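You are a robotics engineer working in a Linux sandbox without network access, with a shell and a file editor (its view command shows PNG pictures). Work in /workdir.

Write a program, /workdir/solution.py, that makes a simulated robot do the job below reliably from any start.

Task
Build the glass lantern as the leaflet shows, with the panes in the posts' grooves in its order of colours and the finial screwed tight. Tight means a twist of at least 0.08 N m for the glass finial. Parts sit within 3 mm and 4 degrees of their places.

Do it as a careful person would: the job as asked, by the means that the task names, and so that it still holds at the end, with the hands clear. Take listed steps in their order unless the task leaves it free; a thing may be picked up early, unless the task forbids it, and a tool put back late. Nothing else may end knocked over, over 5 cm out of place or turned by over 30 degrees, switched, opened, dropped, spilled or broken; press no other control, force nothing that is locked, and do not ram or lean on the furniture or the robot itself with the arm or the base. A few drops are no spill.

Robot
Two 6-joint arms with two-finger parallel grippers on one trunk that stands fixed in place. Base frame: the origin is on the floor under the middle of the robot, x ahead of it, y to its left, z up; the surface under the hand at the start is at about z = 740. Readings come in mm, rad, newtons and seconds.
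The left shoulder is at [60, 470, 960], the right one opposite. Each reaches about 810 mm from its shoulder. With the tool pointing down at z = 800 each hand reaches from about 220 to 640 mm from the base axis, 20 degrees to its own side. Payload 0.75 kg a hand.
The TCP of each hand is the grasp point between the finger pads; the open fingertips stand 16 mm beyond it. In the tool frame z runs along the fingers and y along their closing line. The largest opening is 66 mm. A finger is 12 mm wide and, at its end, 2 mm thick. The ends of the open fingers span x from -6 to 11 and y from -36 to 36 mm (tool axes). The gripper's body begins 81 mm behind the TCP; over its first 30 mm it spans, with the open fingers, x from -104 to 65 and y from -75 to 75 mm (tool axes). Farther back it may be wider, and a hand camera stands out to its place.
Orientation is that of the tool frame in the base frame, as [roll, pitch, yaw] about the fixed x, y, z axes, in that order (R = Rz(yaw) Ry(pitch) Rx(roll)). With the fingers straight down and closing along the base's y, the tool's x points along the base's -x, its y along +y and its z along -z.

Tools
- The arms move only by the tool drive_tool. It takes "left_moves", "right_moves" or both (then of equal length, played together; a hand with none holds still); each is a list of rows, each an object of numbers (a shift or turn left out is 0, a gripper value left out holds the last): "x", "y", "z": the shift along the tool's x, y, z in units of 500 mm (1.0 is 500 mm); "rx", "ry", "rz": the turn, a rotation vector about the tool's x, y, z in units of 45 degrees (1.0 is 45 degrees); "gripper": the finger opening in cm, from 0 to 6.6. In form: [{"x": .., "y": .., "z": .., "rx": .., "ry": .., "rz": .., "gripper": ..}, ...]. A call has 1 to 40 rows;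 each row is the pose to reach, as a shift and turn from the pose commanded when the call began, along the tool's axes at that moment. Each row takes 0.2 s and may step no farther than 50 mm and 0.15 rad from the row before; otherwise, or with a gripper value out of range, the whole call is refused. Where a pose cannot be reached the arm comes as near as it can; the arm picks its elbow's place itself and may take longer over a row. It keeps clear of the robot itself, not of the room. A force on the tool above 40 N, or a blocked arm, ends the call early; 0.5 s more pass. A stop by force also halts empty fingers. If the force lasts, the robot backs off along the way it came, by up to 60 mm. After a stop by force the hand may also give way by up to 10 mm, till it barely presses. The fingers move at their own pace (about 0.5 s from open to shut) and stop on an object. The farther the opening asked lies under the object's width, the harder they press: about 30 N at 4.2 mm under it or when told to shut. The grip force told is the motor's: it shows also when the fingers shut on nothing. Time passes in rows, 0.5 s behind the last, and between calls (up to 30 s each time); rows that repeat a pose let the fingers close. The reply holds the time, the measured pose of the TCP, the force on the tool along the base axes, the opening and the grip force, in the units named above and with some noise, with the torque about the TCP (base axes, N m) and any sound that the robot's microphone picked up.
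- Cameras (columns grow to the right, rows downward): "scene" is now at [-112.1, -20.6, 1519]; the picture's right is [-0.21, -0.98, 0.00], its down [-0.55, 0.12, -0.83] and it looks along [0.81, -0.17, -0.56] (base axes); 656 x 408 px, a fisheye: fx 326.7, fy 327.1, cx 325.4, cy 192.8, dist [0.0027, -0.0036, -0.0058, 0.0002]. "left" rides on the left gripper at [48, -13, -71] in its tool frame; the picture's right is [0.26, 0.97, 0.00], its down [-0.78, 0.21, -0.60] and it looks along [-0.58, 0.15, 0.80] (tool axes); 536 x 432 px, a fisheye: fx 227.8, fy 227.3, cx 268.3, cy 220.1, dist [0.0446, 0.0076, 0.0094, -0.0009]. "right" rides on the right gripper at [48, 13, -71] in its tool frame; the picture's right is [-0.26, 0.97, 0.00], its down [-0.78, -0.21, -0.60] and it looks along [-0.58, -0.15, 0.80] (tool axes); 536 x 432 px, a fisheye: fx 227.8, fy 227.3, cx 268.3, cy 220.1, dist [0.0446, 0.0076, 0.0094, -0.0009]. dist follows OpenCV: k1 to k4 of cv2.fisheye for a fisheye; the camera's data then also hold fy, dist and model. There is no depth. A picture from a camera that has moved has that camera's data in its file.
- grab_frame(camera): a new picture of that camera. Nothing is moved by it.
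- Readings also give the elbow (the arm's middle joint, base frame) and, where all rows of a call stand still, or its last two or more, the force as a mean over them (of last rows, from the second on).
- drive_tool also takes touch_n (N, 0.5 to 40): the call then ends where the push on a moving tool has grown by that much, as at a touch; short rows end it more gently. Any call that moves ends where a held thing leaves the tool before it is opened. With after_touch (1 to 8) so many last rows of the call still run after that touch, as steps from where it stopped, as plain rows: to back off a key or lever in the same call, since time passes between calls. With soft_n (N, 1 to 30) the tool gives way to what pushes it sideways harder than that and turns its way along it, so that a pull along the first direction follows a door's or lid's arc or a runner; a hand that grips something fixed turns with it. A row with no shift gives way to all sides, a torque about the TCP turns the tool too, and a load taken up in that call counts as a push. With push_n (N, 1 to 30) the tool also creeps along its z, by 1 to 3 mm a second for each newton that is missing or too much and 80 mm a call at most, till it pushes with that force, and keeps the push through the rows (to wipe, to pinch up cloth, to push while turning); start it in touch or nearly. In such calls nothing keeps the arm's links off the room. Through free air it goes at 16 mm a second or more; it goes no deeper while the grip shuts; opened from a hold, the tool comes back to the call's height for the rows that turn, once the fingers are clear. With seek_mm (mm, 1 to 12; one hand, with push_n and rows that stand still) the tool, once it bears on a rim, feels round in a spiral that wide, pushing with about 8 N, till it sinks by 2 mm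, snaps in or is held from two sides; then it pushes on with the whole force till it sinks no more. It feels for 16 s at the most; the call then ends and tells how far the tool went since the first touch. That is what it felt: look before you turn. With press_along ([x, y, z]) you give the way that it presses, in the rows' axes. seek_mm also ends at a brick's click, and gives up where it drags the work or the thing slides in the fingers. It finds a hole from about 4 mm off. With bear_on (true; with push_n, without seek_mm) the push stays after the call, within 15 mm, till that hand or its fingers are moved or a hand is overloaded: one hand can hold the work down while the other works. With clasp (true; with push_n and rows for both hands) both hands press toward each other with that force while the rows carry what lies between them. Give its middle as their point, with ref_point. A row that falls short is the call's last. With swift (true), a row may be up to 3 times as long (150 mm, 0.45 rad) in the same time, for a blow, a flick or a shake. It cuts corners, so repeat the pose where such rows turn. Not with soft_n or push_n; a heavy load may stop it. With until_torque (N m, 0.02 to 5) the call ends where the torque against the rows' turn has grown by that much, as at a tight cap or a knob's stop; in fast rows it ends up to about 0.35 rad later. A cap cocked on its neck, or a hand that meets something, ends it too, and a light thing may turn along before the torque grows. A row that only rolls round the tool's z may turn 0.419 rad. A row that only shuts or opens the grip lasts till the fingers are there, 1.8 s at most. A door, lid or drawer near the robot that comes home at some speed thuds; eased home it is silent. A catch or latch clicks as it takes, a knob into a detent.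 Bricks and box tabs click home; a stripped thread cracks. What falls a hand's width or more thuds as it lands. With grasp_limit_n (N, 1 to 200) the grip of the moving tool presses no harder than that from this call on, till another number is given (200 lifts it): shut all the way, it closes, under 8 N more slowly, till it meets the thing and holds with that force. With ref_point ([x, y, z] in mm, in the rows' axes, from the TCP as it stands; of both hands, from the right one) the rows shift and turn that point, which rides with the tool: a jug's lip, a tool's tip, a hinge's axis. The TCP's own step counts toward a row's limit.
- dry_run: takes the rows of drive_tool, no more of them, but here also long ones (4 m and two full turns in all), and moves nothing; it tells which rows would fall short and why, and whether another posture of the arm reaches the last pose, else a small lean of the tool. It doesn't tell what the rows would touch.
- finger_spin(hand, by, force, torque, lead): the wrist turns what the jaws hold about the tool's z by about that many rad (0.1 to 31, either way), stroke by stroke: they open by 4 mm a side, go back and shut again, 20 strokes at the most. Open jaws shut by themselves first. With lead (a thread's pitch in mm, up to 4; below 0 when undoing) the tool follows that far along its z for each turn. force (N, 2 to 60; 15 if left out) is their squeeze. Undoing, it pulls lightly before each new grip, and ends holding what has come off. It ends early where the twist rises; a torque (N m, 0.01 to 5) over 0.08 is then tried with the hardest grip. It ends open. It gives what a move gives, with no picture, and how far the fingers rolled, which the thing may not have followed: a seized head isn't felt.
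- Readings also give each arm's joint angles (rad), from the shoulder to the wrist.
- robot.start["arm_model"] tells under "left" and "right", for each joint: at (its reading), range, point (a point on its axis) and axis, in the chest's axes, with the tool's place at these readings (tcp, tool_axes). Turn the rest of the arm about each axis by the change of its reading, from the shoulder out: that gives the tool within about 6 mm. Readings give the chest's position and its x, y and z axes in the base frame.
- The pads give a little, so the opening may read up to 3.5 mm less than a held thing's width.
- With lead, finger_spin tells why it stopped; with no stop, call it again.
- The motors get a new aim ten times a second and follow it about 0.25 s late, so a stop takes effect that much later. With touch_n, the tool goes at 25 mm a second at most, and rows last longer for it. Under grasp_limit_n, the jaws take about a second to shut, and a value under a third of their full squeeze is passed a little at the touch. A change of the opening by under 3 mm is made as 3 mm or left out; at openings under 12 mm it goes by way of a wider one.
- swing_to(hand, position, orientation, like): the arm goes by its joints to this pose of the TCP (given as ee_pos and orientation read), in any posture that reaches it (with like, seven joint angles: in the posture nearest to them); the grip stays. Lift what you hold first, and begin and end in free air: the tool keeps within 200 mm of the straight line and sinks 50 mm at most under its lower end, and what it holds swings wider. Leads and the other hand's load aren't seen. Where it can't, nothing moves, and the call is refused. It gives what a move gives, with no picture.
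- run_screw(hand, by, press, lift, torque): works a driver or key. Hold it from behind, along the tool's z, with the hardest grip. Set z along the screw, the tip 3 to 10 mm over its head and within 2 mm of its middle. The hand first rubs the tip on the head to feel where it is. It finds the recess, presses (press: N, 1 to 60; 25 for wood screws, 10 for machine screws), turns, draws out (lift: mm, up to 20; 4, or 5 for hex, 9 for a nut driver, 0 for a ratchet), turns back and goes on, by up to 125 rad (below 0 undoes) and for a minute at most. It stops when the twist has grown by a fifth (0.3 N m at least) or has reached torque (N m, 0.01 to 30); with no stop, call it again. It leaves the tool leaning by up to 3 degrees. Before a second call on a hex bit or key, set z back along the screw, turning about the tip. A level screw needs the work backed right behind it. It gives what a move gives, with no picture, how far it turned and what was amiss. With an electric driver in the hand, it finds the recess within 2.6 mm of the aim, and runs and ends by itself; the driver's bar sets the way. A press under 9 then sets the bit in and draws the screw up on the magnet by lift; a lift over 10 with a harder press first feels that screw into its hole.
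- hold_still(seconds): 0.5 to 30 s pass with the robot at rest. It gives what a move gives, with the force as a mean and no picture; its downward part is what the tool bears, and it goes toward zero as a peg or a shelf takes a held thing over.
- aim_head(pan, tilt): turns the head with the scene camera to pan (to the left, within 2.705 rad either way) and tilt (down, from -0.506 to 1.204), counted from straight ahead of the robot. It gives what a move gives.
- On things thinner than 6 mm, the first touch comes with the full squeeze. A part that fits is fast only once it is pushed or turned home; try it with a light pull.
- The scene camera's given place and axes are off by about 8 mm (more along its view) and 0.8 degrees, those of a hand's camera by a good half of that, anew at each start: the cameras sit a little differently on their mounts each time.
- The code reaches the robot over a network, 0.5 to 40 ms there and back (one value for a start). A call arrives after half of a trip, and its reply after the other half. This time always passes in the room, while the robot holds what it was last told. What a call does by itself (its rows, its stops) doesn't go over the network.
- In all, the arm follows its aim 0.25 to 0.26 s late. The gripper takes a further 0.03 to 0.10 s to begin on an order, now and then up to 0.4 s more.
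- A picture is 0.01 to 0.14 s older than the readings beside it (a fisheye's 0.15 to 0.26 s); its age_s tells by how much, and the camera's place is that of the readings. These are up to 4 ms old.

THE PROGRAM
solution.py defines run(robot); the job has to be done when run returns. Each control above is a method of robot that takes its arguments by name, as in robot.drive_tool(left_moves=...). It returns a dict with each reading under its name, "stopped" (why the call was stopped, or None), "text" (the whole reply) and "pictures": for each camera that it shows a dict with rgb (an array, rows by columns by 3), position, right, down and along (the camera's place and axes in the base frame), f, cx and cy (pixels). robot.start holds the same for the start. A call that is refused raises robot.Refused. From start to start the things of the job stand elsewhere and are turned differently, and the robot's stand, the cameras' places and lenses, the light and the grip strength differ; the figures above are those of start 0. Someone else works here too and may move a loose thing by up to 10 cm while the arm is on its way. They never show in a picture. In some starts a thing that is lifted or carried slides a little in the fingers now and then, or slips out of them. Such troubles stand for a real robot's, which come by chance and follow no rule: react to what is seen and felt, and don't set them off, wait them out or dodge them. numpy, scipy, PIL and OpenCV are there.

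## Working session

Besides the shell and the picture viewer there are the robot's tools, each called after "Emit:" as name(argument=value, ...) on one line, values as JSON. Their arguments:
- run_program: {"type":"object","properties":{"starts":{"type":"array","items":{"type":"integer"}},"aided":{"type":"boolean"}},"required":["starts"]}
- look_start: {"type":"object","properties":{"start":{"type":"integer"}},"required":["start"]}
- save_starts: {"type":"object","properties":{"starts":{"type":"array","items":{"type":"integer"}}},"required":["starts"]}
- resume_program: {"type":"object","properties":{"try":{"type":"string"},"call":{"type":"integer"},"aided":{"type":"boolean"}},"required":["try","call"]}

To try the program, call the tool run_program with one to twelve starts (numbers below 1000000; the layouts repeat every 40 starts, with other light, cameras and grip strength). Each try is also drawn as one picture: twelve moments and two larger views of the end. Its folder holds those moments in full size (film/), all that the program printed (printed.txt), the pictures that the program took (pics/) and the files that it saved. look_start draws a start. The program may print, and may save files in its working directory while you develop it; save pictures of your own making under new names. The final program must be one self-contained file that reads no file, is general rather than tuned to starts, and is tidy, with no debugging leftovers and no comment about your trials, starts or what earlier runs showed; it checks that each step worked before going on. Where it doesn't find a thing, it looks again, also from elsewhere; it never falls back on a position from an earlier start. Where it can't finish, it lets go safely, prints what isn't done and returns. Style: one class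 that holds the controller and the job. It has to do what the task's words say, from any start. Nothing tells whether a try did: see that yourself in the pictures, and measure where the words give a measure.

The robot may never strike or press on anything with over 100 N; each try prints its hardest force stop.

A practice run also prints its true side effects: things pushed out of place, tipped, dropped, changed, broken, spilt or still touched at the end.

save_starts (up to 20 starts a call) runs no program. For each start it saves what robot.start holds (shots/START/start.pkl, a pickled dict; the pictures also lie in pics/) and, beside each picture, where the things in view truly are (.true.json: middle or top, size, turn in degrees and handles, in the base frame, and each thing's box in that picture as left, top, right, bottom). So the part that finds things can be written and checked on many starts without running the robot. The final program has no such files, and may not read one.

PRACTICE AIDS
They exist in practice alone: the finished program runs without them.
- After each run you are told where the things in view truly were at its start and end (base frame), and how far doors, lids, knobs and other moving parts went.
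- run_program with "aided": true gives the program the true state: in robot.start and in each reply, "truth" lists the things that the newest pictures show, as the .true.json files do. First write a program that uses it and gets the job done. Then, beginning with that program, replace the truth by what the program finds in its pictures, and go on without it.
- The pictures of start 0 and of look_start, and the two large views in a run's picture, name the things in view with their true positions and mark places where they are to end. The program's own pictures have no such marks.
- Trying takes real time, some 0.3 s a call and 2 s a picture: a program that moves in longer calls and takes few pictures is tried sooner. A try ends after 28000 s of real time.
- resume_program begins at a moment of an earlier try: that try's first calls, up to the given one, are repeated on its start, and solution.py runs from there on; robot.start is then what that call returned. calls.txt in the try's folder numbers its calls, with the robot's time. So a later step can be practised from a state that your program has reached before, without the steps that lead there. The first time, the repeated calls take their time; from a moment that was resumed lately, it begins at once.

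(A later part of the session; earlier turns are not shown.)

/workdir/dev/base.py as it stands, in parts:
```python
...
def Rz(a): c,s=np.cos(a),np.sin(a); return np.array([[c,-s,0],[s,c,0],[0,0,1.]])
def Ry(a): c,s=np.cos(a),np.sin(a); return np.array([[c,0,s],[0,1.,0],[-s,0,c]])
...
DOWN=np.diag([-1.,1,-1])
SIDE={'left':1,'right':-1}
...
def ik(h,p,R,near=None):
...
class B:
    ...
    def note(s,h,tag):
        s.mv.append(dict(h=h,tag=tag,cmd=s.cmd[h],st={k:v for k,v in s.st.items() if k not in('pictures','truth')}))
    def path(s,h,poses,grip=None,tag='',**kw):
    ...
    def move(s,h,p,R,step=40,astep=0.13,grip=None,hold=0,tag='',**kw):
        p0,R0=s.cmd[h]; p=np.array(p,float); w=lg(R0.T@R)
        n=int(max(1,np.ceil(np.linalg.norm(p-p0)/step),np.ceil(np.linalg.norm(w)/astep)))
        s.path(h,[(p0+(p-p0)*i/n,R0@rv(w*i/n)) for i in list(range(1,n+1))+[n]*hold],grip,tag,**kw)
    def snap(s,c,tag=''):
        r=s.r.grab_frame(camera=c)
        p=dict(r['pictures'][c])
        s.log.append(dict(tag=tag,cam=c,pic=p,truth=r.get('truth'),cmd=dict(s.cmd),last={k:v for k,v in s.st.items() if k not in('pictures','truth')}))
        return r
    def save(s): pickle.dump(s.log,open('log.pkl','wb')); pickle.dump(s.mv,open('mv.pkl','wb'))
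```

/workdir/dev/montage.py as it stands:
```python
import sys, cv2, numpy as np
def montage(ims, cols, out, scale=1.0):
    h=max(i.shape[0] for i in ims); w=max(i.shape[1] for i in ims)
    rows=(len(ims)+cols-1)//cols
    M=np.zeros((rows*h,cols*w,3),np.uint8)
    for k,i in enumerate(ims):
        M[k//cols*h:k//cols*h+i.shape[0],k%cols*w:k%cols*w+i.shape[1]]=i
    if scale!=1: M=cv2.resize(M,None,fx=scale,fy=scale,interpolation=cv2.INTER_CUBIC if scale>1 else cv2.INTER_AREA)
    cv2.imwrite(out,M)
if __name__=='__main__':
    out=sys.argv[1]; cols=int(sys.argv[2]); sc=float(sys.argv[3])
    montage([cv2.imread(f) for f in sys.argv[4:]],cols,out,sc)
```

```bash
cd /workdir; cat dev/vis.py; cat dev/e2.py; cat dev/tab.py
```

```text
import sys; sys.path.insert(0,'dev')
from base import *
def T(R=np.eye(3),p=(0,0,0)):
    M=np.eye(4); M[:3,:3]=R; M[:3,3]=p; return M
def inv(M): return T(M[:3,:3].T,-M[:3,:3].T@M[:3,3])
def app(M,P): return P@M[:3,:3].T+M[:3,3]
def tw(x): return T(rv(x[3:6]),x[:3])
def campose(p):
    R=np.c_[p['right'],p['down'],p['along']]; u,_,v=np.linalg.svd(R); return T(u@v,p['position'])
def proj(p,P):
    r=np.hypot(P[...,0],P[...,1])+1e-9; t=np.arctan2(r,P[...,2]); k=p['dist']; t2=t*t
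    d=t*(1+t2*(k[0]+t2*(k[1]+t2*(k[2]+t2*k[3]))))/r
    return np.stack([p['cx']+p['f']*d*P[...,0],p['cy']+p['fy']*d*P[...,1]],-1)
def unproj(p,uv):
    uv=np.asarray(uv,float); x=(uv[...,0]-p['cx'])/p['f']; y=(uv[...,1]-p['cy'])/p['fy']; d=np.hypot(x,y)+1e-12; t=d.copy(); k=p['dist']
    for _ in range(12):
        t2=t*t; t=d/(1+t2*(k[0]+t2*(k[1]+t2*(k[2]+t2*k[3]))))
    return np.stack([np.sin(t)*x/d,np.sin(t)*y/d,np.cos(t)],-1)
class Model:
    def __init__(s): s.P=[]; s.D=[]; s.solids=[]; s.tag=[]
    def line(s,a,b,n,tag=''):
        a=np.array(a,float); b=np.array(b,float); t=(np.arange(n)+.5)/n
        m=min(0.3,1.0/max(np.linalg.norm(b-a),1e-6)); t=m+t*(1-2*m)
        s.P.append(a+t[:,None]*(b-a)); s.D.append(np.tile((b-a)/np.linalg.norm(b-a),(n,1))); s.tag+=[tag]*n
    def loop(s,xy,z,n,tag=''):
        for i in range(len(xy)): s.line([*xy[i-1],z],[*xy[i],z],n if np.isscalar(n) else n[i%len(n)],tag)
    def circle(s,r,z,n=36,tag=''):
        a=np.arange(n)*2*np.pi/n
        s.P.append(np.c_[r*np.cos(a),r*np.sin(a),0*a+z]); s.D.append(np.c_[-np.sin(a),np.cos(a),0*a]); s.tag+=[tag]*n
    def box(s,hx,hy,z0,z1,c=(0,0)):
        s.solids.append(np.array([[1,0,0,hx+c[0]],[-1,0,0,hx-c[0]],[0,1,0,hy+c[1]],[0,-1,0,hy-c[1]],[0,0,1,z1],[0,0,-1,-z0]],float))
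    def cone(s,r0,r1,z0,z1,n=16):
        a=np.arange(n)*2*np.pi/n; k=(r0-r1)/(z1-z0); c=1 if n==4 else np.cos(np.pi/n)
        S=np.c_[np.cos(a),np.sin(a),0*a+k,0*a+r0*c+k*z0]/np.hypot(1,k)
        s.solids.append(np.r_[S,[[0,0,1,z1],[0,0,-1,-z0]]])
    def done(s): s.P=np.concatenate(s.P); s.D=np.concatenate(s.D); s.tag=np.array(s.tag); return s
def rect(hx,hy,c=(0,0)): return [(c[0]+hx,c[1]+hy),(c[0]-hx,c[1]+hy),(c[0]-hx,c[1]-hy),(c[0]+hx,c[1]-hy)]
def slab(m,hx,hy,z0,z1,nx,ny,nz=3,bottom=True):
    m.box(hx,hy,z0,z1); m.loop(rect(hx,hy),z1,[ny,nx],'top')
    if bottom: m.loop(rect(hx,hy),z0,[ny,nx],'bottom')
    if nz:
        for x,y in rect(hx,hy): m.line([x,y,z0],[x,y,z1],nz,'vert')
DIM=dict(pl_w=64,pl_h=26,pl_s=44,pl_sw=5.5,pl_ro=23,pl_ri=20.5,pl_rh=30,
  po_w=9,po_l=129,po_g=3,po_d=5,po_t=14,
  pa_w=38.5,pa_t=2,pa_h=113,
  ro_w=58,ro_h=6,ro_w1=54,ro_w2=42,ro_h2=20,ro_r=16,ro_h3=42,ro_b=0,
  ps_x=110,ps_y=35,ps_h=22,as_x=108,as_y=60,as_h=26,
  tl_r=19,tl_h=18,fi_r=14,fi_h=20)
def model(name,d=DIM):
    m=Model()
    if name=='plinth':
        slab(m,d['pl_w'],d['pl_w'],0,d['pl_h'],24,24)
        for c in rect(d['pl_s'],d['pl_s']): m.loop(rect(d['pl_sw'],d['pl_sw'],c),d['pl_h'],4,'socket')
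        m.circle(d['pl_ro'],d['pl_rh'],36,'ringo'); m.circle(d['pl_ri'],d['pl_rh'],36,'ringi')
    if name=='post':
        w,g,e,L=d['po_w'],d['po_g'],d['po_w']-d['po_d'],d['po_l']
        out=[(w,w),(g,w),(g,e),(-g,e),(-g,w),(-w,w),(-w,-w),(w,-w),(w,-g),(e,-g),(e,g),(w,g)]
        m.loop(out,L,[2,2,2,2,2,2,7,7,2,2,2,2],'top'); m.box(w,w,d['po_t'],L)
        for i,(x,y) in enumerate(out):
            if i not in (2,3,9,10): m.line([x,y,d['po_t']],[x,y,L],16,'vert' if i in (0,5,6,7) else 'groove')
    if name=='pane': slab(m,d['pa_w'],d['pa_t'],0,d['pa_h'],16,1,16)
    if name=='roof':
        slab(m,d['ro_w'],d['ro_w'],d['ro_b'],d['ro_h'],24,24,0)
        m.loop(rect(d['ro_w2'],d['ro_w2']),d['ro_h2'],16,'flat'); m.cone(d['ro_w1'],d['ro_w2'],d['ro_h'],d['ro_h2'],4)
        m.circle(d['ro_r'],d['ro_h3'],30,'boss'); m.cone(d['ro_r'],d['ro_r'],d['ro_h2'],d['ro_h3'])
    if name=='post stand': slab(m,d['ps_x'],d['ps_y'],0,d['ps_h'],36,12)
    if name=='pane stand': slab(m,d['as_x'],d['as_y'],0,d['as_h'],36,20)
    if name=='light': m.circle(d['tl_r'],d['tl_h'],30,'top'); m.circle(d['tl_r'],0,30,'bottom'); m.cone(d['tl_r'],d['tl_r'],0,d['tl_h'])
    if name=='finial': m.circle(d['fi_r'],d['fi_h'],24,'top')
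    return m.done()
def kind(n):
    for k in ('post stand','pane stand','plinth','post','pane','roof','light','finial'):
        if k in n: return k
def truth_objs(tr):
    return [(kind(t['name']),T(Rz(np.radians(t['yaw'])),[*t['centre'][:2],t['foot_top_z'][0]])) for t in tr if kind(t['name'])]
def hidden(eye,P,solids,eps=0.25):
    hid=np.zeros(len(P),bool); D=P-eye
    for S in solids:
        a=(S[:,3]-eps-S[:,:3]@eye)[None]; b=D@S[:,:3].T
        with np.errstate(divide='ignore',invalid='ignore'): t=a/b
        lo=np.where(b<0,t,0).max(1); hi=np.where(b>0,t,1).min(1)
        hid|=(np.maximum(lo,0)<np.minimum(hi,1))
    return hid
def world_solids(objs,models):
    out=[]
    for k,M in objs:
        for S in models[k].solids:
            n=S[:,:3]@M[:3,:3].T; out.append(np.c_[n,S[:,3]+n@M[:3,3]])
    return out
def overlay(pic,C,objs,models,sc=3,gamma=0.7):
    im=cv2.resize((255*(pic['rgb'][:,:,::-1]/255.)**gamma).astype(np.uint8),None,fx=sc,fy=sc,interpolation=cv2.INTER_CUBIC)
    sol=world_solids(objs,models)
    for k,M in objs:
        P=app(M,models[k].P); v=~hidden(C[:3,3],P,sol); uv=proj(pic,app(inv(C),P[v]))
        for u in (uv+.5)*sc-.5: cv2.circle(im,(int(u[0]*16),int(u[1]*16)),16,(255,0,255),-1,cv2.LINE_AA,4)
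    return im
def prep(pic):
    if 'im' not in pic:
        pic['im']=cv2.GaussianBlur(pic['rgb'].astype(np.float32),(0,0),0.6)
    return pic['im']
def search(pic,uv,nrm,r,mask=None,sig=None):
    """strongest colour step along each normal: offset px, strength"""
    im=prep(pic); s=np.arange(-r-1.5,r+1.51,0.5); tan=np.c_[-nrm[:,1],nrm[:,0]]
    acc=0
    for t in (-1,0,1):
        Q=(uv+t*tan)[:,None]+s[None,:,None]*nrm[:,None]
        acc=acc+cv2.remap(im,Q[...,0].astype(np.float32),Q[...,1].astype(np.float32),cv2.INTER_CUBIC)/3
    g=np.linalg.norm(acc[:,4:]-acc[:,:-4],axis=2)/2; s=s[2:-2]
    pk=(g[:,1:-1]>=g[:,:-2])&(g[:,1:-1]>g[:,2:])
    sc=np.where(pk,g[:,1:-1],0)*np.exp(-0.5*(s[1:-1]/(sig or r*0.7))**2)
    i=sc.argmax(1)+1; k=np.arange(len(uv)); a,b,c=g[k,i-1],g[k,i],g[k,i+1]
    off=s[i]+0.25*(a-c)/np.minimum(a-2*b+c,-1e-6); st=np.where(sc.max(1)>0,b,0)
    ok=np.ones(len(uv),bool)
    if mask is not None:
        for q in (uv,uv+off[:,None]*nrm):
            x=np.clip(q[:,0].round().astype(int),0,mask.shape[1]-1); y=np.clip(q[:,1].round().astype(int),0,mask.shape[0]-1); ok&=mask[y,x]
    return np.clip(off,-r-1,r+1),st*ok
def border_mask(pic):
    h,w=pic['rgb'].shape[:2]; y,x=np.mgrid[:h,:w]
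    return (x>3)&(y>3)&(x<w-4)&(y<h-4)&(np.hypot(x-pic['cx'],y-pic['cy'])<pic['f']*1.14)
def measure(pic,C,objs,models,r,mask):
    sol=world_solids(objs,models); out=[]; Ci=inv(C)
    for j,(k,M) in enumerate(objs):
        m=models[k]; P=app(M,m.P); Pc=app(Ci,P); uv=proj(pic,Pc)
        idx=np.flatnonzero((Pc[:,2]>10)&(np.abs(uv-[268,216])<[264,212]).all(1))
        if not len(idx): continue
        idx=idx[~hidden(C[:3,3],P[idx],sol)]
        if not len(idx): continue
        d=proj(pic,app(Ci@M,m.P[idx]+0.1*m.D[idx]))-uv[idx]; l=np.linalg.norm(d,axis=1)+1e-9; n=np.c_[-d[:,1],d[:,0]]/l[:,None]
        off,st=search(pic,uv[idx],n,r,mask); ok=st>3
        if ok.sum(): out.append((j,idx[ok],(uv[idx]+off[:,None]*n)[ok],n[ok],np.minimum(st[ok]/12,1)))
    return out
def resid(pic,C,objs,models,meas):
    Ci=inv(C)
    return np.concatenate([((proj(pic,app(Ci@objs[j][1],models[objs[j][0]].P[idx]))-q)*n).sum(1) for j,idx,q,n,w in meas])
def fitcam(pic,C,objs,models,mask,rs=(14,10,7,5,3,2)):
    C0=C
    for r in rs:
        meas=measure(pic,C,objs,models,r,mask); w0=np.concatenate([m[4] for m in meas])
        for it in range(4):
            e=resid(pic,C,objs,models,meas); J=np.stack([(resid(pic,C@tw(np.eye(6)[i]*h),objs,models,meas)-e)/h for i,h in enumerate([.01]*3+[1e-4]*3)],1)
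            w=w0/(1+(e/(0.25*r))**2)**2
            D=inv(C0)@C; x=np.r_[D[:3,3],lg(D[:3,:3])]; pr=np.diag([1/8.**2]*3+[1/0.06**2]*3)*r*r
            C=C@tw(-np.linalg.solve(J.T@(J*w[:,None])+pr,J.T@(w*e)+pr@x))
    return C,e,w
def finger_mask(L,cam):
    A=np.percentile(np.stack([l['pic']['rgb'].max(2) for l in L if l['cam']==cam and l['tag']=='view']),85,axis=0)
    return cv2.erode((A>75).astype(np.uint8),np.ones((7,7),np.uint8)).astype(bool)
NOM={h:T(np.array([[.2555*s,-.7755,-.578],[.967,.2055*s,.153*s],[0.001,-.5975,.802]]),[48,-13*s,-70.5]) for h,s in SIDE.items()}
for h in NOM: u,_,v=np.linalg.svd(NOM[h][:3,:3]); NOM[h][:3,:3]=u@v
def run(robot):
    b=B(robot); rng=np.random.default_rng(0)
    t0=time.time()
    for h in ('right','left'):
        sg=SIDE[h]
        b.swing(h,[330,250*sg,1000],DOWN)
        print(b.st['text'])
        for g in (66,45,30,18,8,0,66):
            b.move(h,[330,250*sg,1000],DOWN,grip=g,hold=2,tag='grip'); b.snap(h,'grip')
        p=np.array([380,150.*sg,960]); R=DOWN
        b.move(h,p,R)
        for i in range(24):
            d=rng.normal(size=3)*rng.choice([1,3,8])
            b.move(h,b.cmd[h][0]+d,rv(rng.normal(size=3)*0.01)@b.cmd[h][1],tag='small')
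        n=0
        while n<24:
            p=np.array([rng.uniform(270,500),sg*rng.uniform(-30,330),rng.uniform(915,990)])
            az=np.arctan2(p[1]-470*sg,p[0]-60)
            R=Rz(az+rng.uniform(-0.5,0.5))@Ry(-rng.choice([0,0,0.3,0.5]))@Rz(rng.uniform(-1.5,1.5))@DOWN
            q=ik(h,p,R)
            if q is None or q[2]<0.5 or abs(q[5])>2.6 or q[4]>2.1: continue
            if np.linalg.norm(lg(R@b.cmd[h][1].T))>2.4: continue
            b.move(h,p,R,hold=1,tag='big'); b.snap(h,'view'); n+=1
        b.move(h,[330,450*sg,1020],DOWN)
        print(h,time.time()-t0,b.st['clock'])
    b.save()
import json,glob,pickle,numpy as np
def truth(s):
    T={}
    for c in ('scene','left','right'):
        for t in json.load(open(f'shots/{s}/pics/000_{c}.true.json'))['things']:
            T[(t['name'],tuple(t['centre']))]=t
    return list(T.values())
if __name__=='__main__':
  for s in range(40):
    T=truth(s)
    st=pickle.load(open(f'shots/{s}/start.pkl','rb'))
    o=f'{s:2d} '
    for n in ('lantern plinth','post stand','pane stand','lantern roof','battery tea light','glass finial'):
        t=[x for x in T if x['name']==n]
        o+= (f"{n.split()[-1][:4]} {t[0]['centre'][0]:4.0f},{t[0]['centre'][1]:4.0f},{t[0]['centre'][2]:3.0f},{t[0]['yaw']:4.0f} | " if t else ' none                   | ')
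    print(o)
  names=set()
  for s in range(40):
    for t in truth(s): names.add((t['name'],tuple(t['size'])))
  print(names)
  for s in range(40):
    st=pickle.load(open(f'shots/{s}/start.pkl','rb'))
    print(s,st['left_ee_pos'],st['left_orientation'],st['right_ee_pos'],st['right_orientation'],st['head pan, tilt'],st['chest position'], st['pictures']['scene']['position'], st['pictures']['left']['f'],st['pictures']['scene']['f'],st['pictures']['left']['rgb'].shape)
```

View /workdir/start0/pics/000_scene.png

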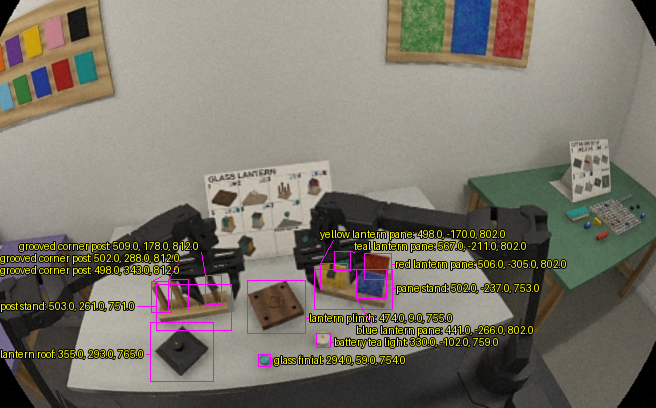

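```bash
cd /workdir; cat dev/fing.py; cat dev/a5.py; python -c "
import json
L=json.load(open('dev/layouts.json'))
print(type(L)); x=L['0'] if isinstance(L,dict) else L[0]
for t in x: print(t)
"; ls runs/004_start3 runs/005_start3
```

```text
from vis import *
from scipy.optimize import least_squares
from montage import montage
L=pickle.load(open('runs/005_start43/log.pkl','rb')); pic=L[0]['pic']
X={'right':NOM['right']@tw([-4.28,1.42,2.08,*np.radians([.34,.18,.07])]),'left':NOM['left']@tw([-.53,3.04,6.75,*np.radians([.04,.1,.18])])}
def tri(q):
    f=lambda P:np.concatenate([proj(pic,app(inv(X[h]),np.array([P[0],s*(33+P[1]),P[2]])))-q[j] for j,(h,s) in enumerate((('right',-1),('right',1),('left',-1),('left',1)))])
    r=least_squares(f,np.array([0,5,-30.])); return r.x
A2=tri([(80,273),(505,186),(20,173),(485,270)]); W=tri([(140,327),(466,272),(65,278),(417,330)]); print(A2,W)
A,Bp,C,I,J,K,E,H,F=map(np.array,([7.4,1,17],[-1.7,.4,15.7],[9.7,6.9,-43.6],[-25.6,7,-52.3],[17.7,9.2,-52.7],[17.1,8,-56.7],[-17.7,7.5,-56.3],[-18.9,8,-59.9],[2,1.9,-2.9]))
mix=lambda a,b,t:a+(b-a)*t
lines=np.array([[mix(A,Bp,.15),mix(A,Bp,.85)],[mix(Bp,I,.04),mix(Bp,I,.5)],[mix(Bp,I,.5),mix(Bp,I,.95)],[mix(A,A2,.05),mix(A,A2,.9)],[mix(C,F,.08),mix(C,F,.45)],[mix(C,J,.12),mix(C,J,.85)],[mix(K,E,.08),mix(K,E,.3)]])
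NS=[5,16,20,24,10,10,10]
V=[]
for s in range(40):
    st=pickle.load(open(f'shots/{s}/start.pkl','rb'))
    for h in SIDE: V.append(dict(id=(s,h),h=h,pic=st['pictures'][h],w=st[h+'_grip_width']))
for run,s in (('005_start3',3),('005_start43',43)):
    for l in pickle.load(open(f'runs/{run}/log.pkl','rb')):
        h=l['cam']
        if l['tag']=='grip' and l['last'][h+'_grip_width']>25: V.append(dict(id=(s,h),h=h,pic=l['pic'],w=l['last'][h+'_grip_width']))
ids=sorted(set(v['id'] for v in V)); mount={i:np.zeros(6) for i in ids}
def pts(lines,w):
    P=np.concatenate([mix(a,b,np.linspace(0,1,n)[:,None]) for (a,b),n in zip(lines,NS)]); D=np.concatenate([np.tile((b-a)/np.linalg.norm(b-a),(n,1)) for (a,b),n in zip(lines,NS)])
    P=P+[0,w/2,0]; return np.r_[P,P*[1,-1,1]],np.r_[D,D*[1,-1,1]]
def pr(v,lines,m): P,D=pts(lines,v['w']); return proj(v['pic'],app(inv(NOM[v['h']]@tw(m)),P))
bm=border_mask(pic); l0=lines.copy()
for it,r in enumerate((25,20,14,10,6,4,3,2,2,2,1.5,1.5)):
    nl=lines.size; N=nl+6*len(ids); Hh=np.zeros((N,N)); g=np.zeros(N); EE=[];WW=[]
    for v in V:
        m=mount[v['id']]; P,D=pts(lines,v['w']); Ci=inv(NOM[v['h']]@tw(m)); uv=proj(v['pic'],app(Ci,P)); d=proj(v['pic'],app(Ci,P+.1*D))-uv; n=np.c_[-d[:,1],d[:,0]]; n/=np.linalg.norm(n,axis=1)[:,None]
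        off,st=search(v['pic'],uv,n,r,bm); e=-off; w=(st>15)/(1+(e/(.35*r))**2)**2
        Jm=[((pr(v,lines,m+np.eye(6)[i]*h)-uv)*n).sum(1)/h for i,h in enumerate([.01]*3+[1e-4]*3)]
        Jl=[((pr(v,lines+np.eye(nl)[i].reshape(lines.shape)*.01,m)-uv)*n).sum(1)/.01 for i in range(nl)]
        Jx=np.stack(Jl+Jm,1); c=list(range(nl))+list(nl+6*ids.index(v['id'])+np.arange(6)); Hh[np.ix_(c,c)]+=Jx.T@(Jx*w[:,None])/r**2*4; g[c]+=Jx.T@(w*e)/r**2*4; EE.append(e);WW.append(w); v['q']=(w.sum(),np.sqrt((w*e*e).sum()/w.sum()))
    ii=np.arange(nl); Hh[ii,ii]+=(1e4 if it<3 else 1)
        ii=nl+6*k+np.arange(6); p=1/np.array([3,3,3,.005,.005,.005])**2; Hh[ii,ii]+=p; g[ii]+=p*mount[i]
    x=-np.linalg.solve(Hh,g); lines=lines+x[:nl].reshape(lines.shape)
    for k,i in enumerate(ids): mount[i]=mount[i]+x[nl+6*k:][:6]
    EE=np.array(EE);WW=np.array(WW); print(r,WW.mean(),np.sqrt((WW*EE*EE).sum()/WW.sum()))
print(repr(lines.round(2).tolist())); k=np.tile(np.repeat(np.arange(len(NS)),NS),2); print([(round(WW[:,k==i].mean(),2),round(np.sqrt((WW*EE*EE)[:,k==i].sum()/WW[:,k==i].sum()),2)) for i in range(len(NS))])
for h in SIDE:
    M=np.array([mount[i] for i in ids if i[1]==h]); M[:,3:]=np.degrees(M[:,3:]); print(h,M.mean(0),M.std(0))
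for i in ((3,'right'),(3,'left'),(43,'right'),(43,'left')): print(i,mount[i][:3],np.degrees(mount[i][3:]))
print(sorted([(round(v['q'][0]),v['id']) for v in V])[:12])
pickle.dump((lines,mount),open('tmp/fing.pkl','wb'))
from vis import *
from scipy.optimize import least_squares
B=pickle.load(open('tmp/ba.pkl','rb'))
NOM={h:T(np.array([[.2555*s,-.7755,-.578],[.967,.2055*s,.153*s],[0.001,-.5975,.802]]),[48,-13*s,-70.5]) for h,s in SIDE.items()}
for h in NOM: u,_,v=np.linalg.svd(NOM[h][:3,:3]); NOM[h][:3,:3]=u@v
for run in ('005_start3','005_start43'):
  for h in ('right','left'):
    V=[v for v in B['V'] if v['run']==run and v['cam']==h and v['q'][0]>350]
    print(run,h,len(V))
    X0=NOM[h]
    for v in V:
        E0=v['C0']@inv(X0); v['qr']=ik(h,E0[:3,3],E0[:3,:3])
    for mode in ('pure','base','basrot'):
        def res(x):
            out=[]
            for v in V:
                q=v['qr']
                p,R=fk(h,q+x[:6]); E=T(R,p)
                if mode!='pure': E=T(p=x[12:15])@E
                if mode=='basrot': S=T(p=[60,470*SIDE[h],960]); E=S@T(rv([x[15],x[16],0]))@inv(S)@E
                D=inv(E@X0@tw(x[6:12]))@v['C']; out+=[*D[:3,3],*lg(D[:3,:3])*200]
            return np.r_[out,x[6:9]*0.03,x[9:12]*10,x[12:15]*.03,x[15:]*10,x[:6]*3]
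        r=least_squares(res,np.zeros(17),loss='soft_l1',f_scale=0.7); e=r.fun[:6*len(V)].reshape(-1,6)
        print(' ',mode,'a',np.degrees(r.x[:6]),'mount',r.x[6:9],np.degrees(r.x[9:12]),'mad',1.48*np.median(abs(e),0)[:3],np.degrees(1.48*np.median(abs(e),0)[3:]/200),r.x[12:15],np.degrees(r.x[15:]))
<class 'dict'>
{'name': 'lantern plinth', 'centre': [474.0, 9.0, 755.0], 'size': [128.0, 128.0, 30.0], 'yaw': 16.0, 'tilt': 0, 'foot_top_z': [740.0, 770.0], 'box': [336, 123, 432, 231]}
{'name': 'grooved corner post', 'centre': [498.0, 343.0, 812.0], 'size': [18.0, 18.0, 129.0], 'yaw': -86.0, 'tilt': 0, 'foot_top_z': [748.0, 877.0], 'box': [531, 168, 548, 191]}
{'name': 'grooved corner post', 'centre': [502.0, 288.0, 812.0], 'size': [18.0, 18.0, 129.0], 'yaw': -86.0, 'tilt': 0, 'foot_top_z': [748.0, 877.0], 'box': [512, 173, 549, 213]}
{'name': 'grooved corner post', 'centre': [505.0, 233.0, 812.0], 'size': [18.0, 18.0, 129.0], 'yaw': 4.0, 'tilt': 0, 'foot_top_z': [748.0, 877.0], 'box': [492, 179, 548, 219]}
{'name': 'grooved corner post', 'centre': [509.0, 178.0, 812.0], 'size': [18.0, 18.0, 129.0], 'yaw': -176.0, 'tilt': 0, 'foot_top_z': [748.0, 877.0], 'box': [469, 185, 512, 218]}
{'name': 'teal lantern pane', 'centre': [567.0, -211.0, 802.0], 'size': [77.0, 4.0, 113.0], 'yaw': -121.0, 'tilt': 2, 'foot_top_z': [746.0, 859.0], 'box': [243, 248, 292, 301]}
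{'name': 'yellow lantern pane', 'centre': [498.0, -170.0, 802.0], 'size': [77.0, 4.0, 113.0], 'yaw': -121.0, 'tilt': 2, 'foot_top_z': [746.0, 859.0], 'box': [255, 214, 311, 272]}
{'name': 'red lantern pane', 'centre': [506.0, -305.0, 802.0], 'size': [77.0, 4.0, 113.0], 'yaw': -121.0, 'tilt': 2, 'foot_top_z': [746.0, 859.0], 'box': [204, 244, 233, 284]}
{'name': 'blue lantern pane', 'centre': [441.0, -266.0, 802.0], 'size': [77.0, 4.0, 113.0], 'yaw': -121.0, 'tilt': 2, 'foot_top_z': [746.0, 859.0], 'box': [181, 196, 241, 254]}
{'name': 'battery tea light', 'centre': [330.0, -102.0, 759.0], 'size': [38.0, 38.0, 38.0], 'yaw': 74.0, 'tilt': 0, 'foot_top_z': [740.0, 778.0], 'box': [291, 90, 322, 121]}
{'name': 'lantern roof', 'centre': [355.0, 293.0, 765.0], 'size': [116.0, 116.0, 51.0], 'yaw': 135.0, 'tilt': 0, 'foot_top_z': [740.0, 791.0], 'box': [480, 45, 544, 151]}
{'name': 'glass finial', 'centre': [294.0, 59.0, 754.0], 'size': [28.0, 28.0, 28.0], 'yaw': -148.0, 'tilt': 0, 'foot_top_z': [740.0, 768.0], 'box': [404, 46, 438, 78]}
{'name': 'pane stand', 'centre': [502.0, -237.0, 753.0], 'size': [216.0, 120.0, 26.0], 'yaw': -121.0, 'tilt': 0, 'foot_top_z': [740.0, 766.0], 'box': [186, 177, 319, 256]}
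{'name': 'post stand', 'centre': [503.0, 261.0, 751.0], 'size': [220.0, 70.0, 22.0], 'yaw': -86.0, 'tilt': 0, 'foot_top_z': [740.0, 762.0], 'box': [446, 128, 549, 211]}
runs/004_start3:
calls.txt
film
film.png
log.pkl
pics
printed.txt
solution.py

runs/005_start3:
calls.txt
film
film.png
log.pkl
mv.pkl
pics
printed.txt
solution.py
```

```bash
cd /workdir; python - <<'E'
import json
L=json.load(open('dev/layouts.json'))
for s in range(40):
    T=L[str(s)] if isinstance(L,dict) else L[s]
    o=f'{s:2d} '
    for n in ('lantern plinth','post stand','pane stand','lantern roof','battery tea light','glass finial'):
        t=[x for x in T if x['name']==n]
        o+= (f"{t[0]['centre'][0]:4.0f},{t[0]['centre'][1]:4.0f}"+(f",{t[0]['yaw']:4.0f}" if n in('lantern plinth','post stand','pane stand') else '')+"|" if t else ' none         |')
    print(o)
E
```

```text
 0  474,   9,  16| 503, 261, -86| 502,-237,-121| 355, 293| 330,-102| 294,  59|
 1  452,  86,  -6| 551, 345, -98| 394,-139, -67| 388, 284| 303, 153| 573,  79|
 2  377,  79,-120| 525, 355, -83| 590, -32, -99| 402, 363| 346, -50| 706,-188|
 3  343,  26, -67| 510, 167, -80| 374,-265,-113| 314, 195| 443, -98| 503,   2|
 4  535,  28,  29| 548, 275,-111| 443,-201, -84| 371, 258| 304,-167| 358, -37|
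 5  487,  67,-172| 569, 278,-104| 495,-139, -97| 311, 189| 331,-280| none         |
 6  487,   9, 178| 485, 258,-114| 395,-186, -89| 306, 144| 616,-139| 274, -72|
 7  363,  52,  82| none         | 485,-188, -93| 329, 233| 478,   3| 286,-197|
 8  431,  47,-104| none         | 412,-195,-125| 372, 314| 347, 174| 582, -65|
 9  406,  11, -91| 562, 195, -83| 532,-237, -89| 373, 181| 634,-207| 432,-236|
10  514, -34, 125| 529, 199, -72| 501,-267, -94| 345,  83| 313, -59| 334,-171|
11  462,  49, 178| 567, 250,-104| 571,-189, -69| 613,  59| 342, -29| 365,-162|
12  481,  36,   8| none         | 439,-180, -65| 315, 173| 301,-118| 583, -96|
13  372,  15,  58| 555, 192, -70| 536,-216, -95| 379, 294| 401,-248| 326,-267|
14  386,  88,  81| 558, 256, -83| 514,-146,-101| 392, 324| 647,-190| 395, -78|
15  368, 171, -48| 545, 268,-107| 482,-157, -86| 348, 348| 507,  99| 484,  11|
16  365, -19,  89| none         | 542,-181, -85| 385, 251| 667,-189| 637,  24|
17  375, 114,-115| 547, 288, -81| 529,-157,-111| 397, 339| 596, 112| 396, -54|
18  484,  50, -92| 502, 256,-109| none         | 638,  48| 434,-290| 379, -29|
19  402,   6,-178| 609, 103,-105| 479,-261, -88| 369, 156| 488, 181| 389,-110|
20  339,-254, 174| 519, 213,-117| 498,-117, -95| 354, 157| 291, -48| 620,-112|
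21  464,  67,  -3| 588, 262, -91| 538,-188,-106| 395, 287| 285, -48| 367,-202|
22  451,  57, -43| 514, 281, -98| 412,-208, -97| 364, 301| 298,-291| 561,-143|
23  372, -79,   8| none         | 566,-286,-107| 403, 131| 624, -86| 433,-276|
24  498,  49,-177| 493, 290,-107| 449,-191,-115| 336, 143| 300, -61| 394, -25|
25  449,  -4, -87| none         | 444,-256, -65| 363, 164| 337, -10| 584,  34|
26  379, -94, -69| none         | 562,-235, -89| 413, 130| 439,-259| 618, -58|
27  369, 158, 144| 513, 392,-114| 483, -81,-117| 319, 364| 496, 117| 345, -33|
28  602, 101, -58| 573, 358,-102| 567,-159,-120| 430, 295| 395,-144| 438, 173|
29  383,  64,-108| 602, 293, -81| 552, -89, -91| 395, 338| 437,-173| 547,  58|
30  400,  74,   3| 601, 292, -85| 482,-180, -62| 453, 265| 557,  74| 333,-200|
31  338, 235, 168| 493, 402, -99| 401,-108, -98| 316, 447| 526, 150| 545,-163|
32  400,  51, -94| none         | 510,-233,-117| 430, 243| 362,-231| 397, -72|
33  407,  50,-168| none         | 540,-170, -90| 441, 277| 390,-188| 517, -12|
34  407,  33,  23| none         | 433,-187, -78| 378, 323| 552,  30| 277,-144|
35  373, 154,   4| 546, 233, -95| 545, -98, -89| 339, 336| 300,-168| 436, -53|
36  322,  35, -87| 538, 293, -78| 419,-198, -50| 348, 218| 447,  30| 269, -79|
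37  573, -20, 179| 492, 238, -88| 361,-215, -69| 319, 222| 401,  15| 556,-171|
38  377, 156, 105| 558, 309, -90| none         | 395, 351| 637,-218| 499, 154|
39  376, -60, -95| 588, 119, -68| 540,-220, -90| 424, 236| 402,-190| 671, -79|
```

```bash
cd /workdir; df -h . | tail -1; cat > dev/e3.py <<'E'
def run(robot):
    b=B(robot)
    def go(h,p,az,tilt,roll=0):
        s=SIDE[h]; p=np.array([p[0],p[1]*s,p[2]],float); R=Rz(az*s)@Ry(-tilt)@DOWN@Rz(roll*s)
        q=ik(h,p,R)
        b.st=robot.swing_to(hand=h,position=[float(x) for x in p],orientation=[float(x) for x in Rot.from_matrix(R).as_euler('xyz')],like=[float(x) for x in np.insert(q,2,0)])
        b.cmd[h]=(p,R); b.note(h,'swing'); b.move(h,p,R,hold=1,tag='hold')
    for h in SIDE: go(h,(260,470,1050),-0.87,0.7)
    b.st=robot.aim_head(pan=0,tilt=0.87)
    b.snap('scene','park')
    for h in SIDE: b.snap(h,'park')
    for h in SIDE:
        for v in (((400,300,1020),-.35,.2),((380,80,1030),-.8,.3),((300,150,1000),-.9,0,1.0),((480,200,1000),.35,.4)):
            go(h,*v); b.snap(h,'view')
        go(h,(260,470,1050),-0.87,0.7)
    b.save()
E
cat dev/base.py dev/e3.py > solution.py; python - <<'E'
import sys; sys.path.insert(0,'dev')
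from base import *
for v in (((260,470,1050),-0.87,0.7,0),((400,300,1020),-.35,.2,0),((380,80,1030),-.8,.3,0),((300,150,1000),-.9,0,1.0),((480,200,1000),.35,.4,0)):
    p,az,t,r=v
    print(ik('left',np.array(p,float),Rz(az)@Ry(-t)@DOWN@Rz(r)))
E
```

```text
/dev/vda        252G  1.8G   80G   3% /
[-0.7  -0.69  2.35  0.7   1.5  -1.63]
[ 0.48 -0.05  1.78 -0.03  1.22  0.13]
[ 0.89  0.3   1.3  -0.03  1.25  0.1 ]
[ 0.93  0.15  1.58 -0.    1.41 -0.97]
[ 0.71  0.35  1.35 -0.36  1.26  1.14]
```

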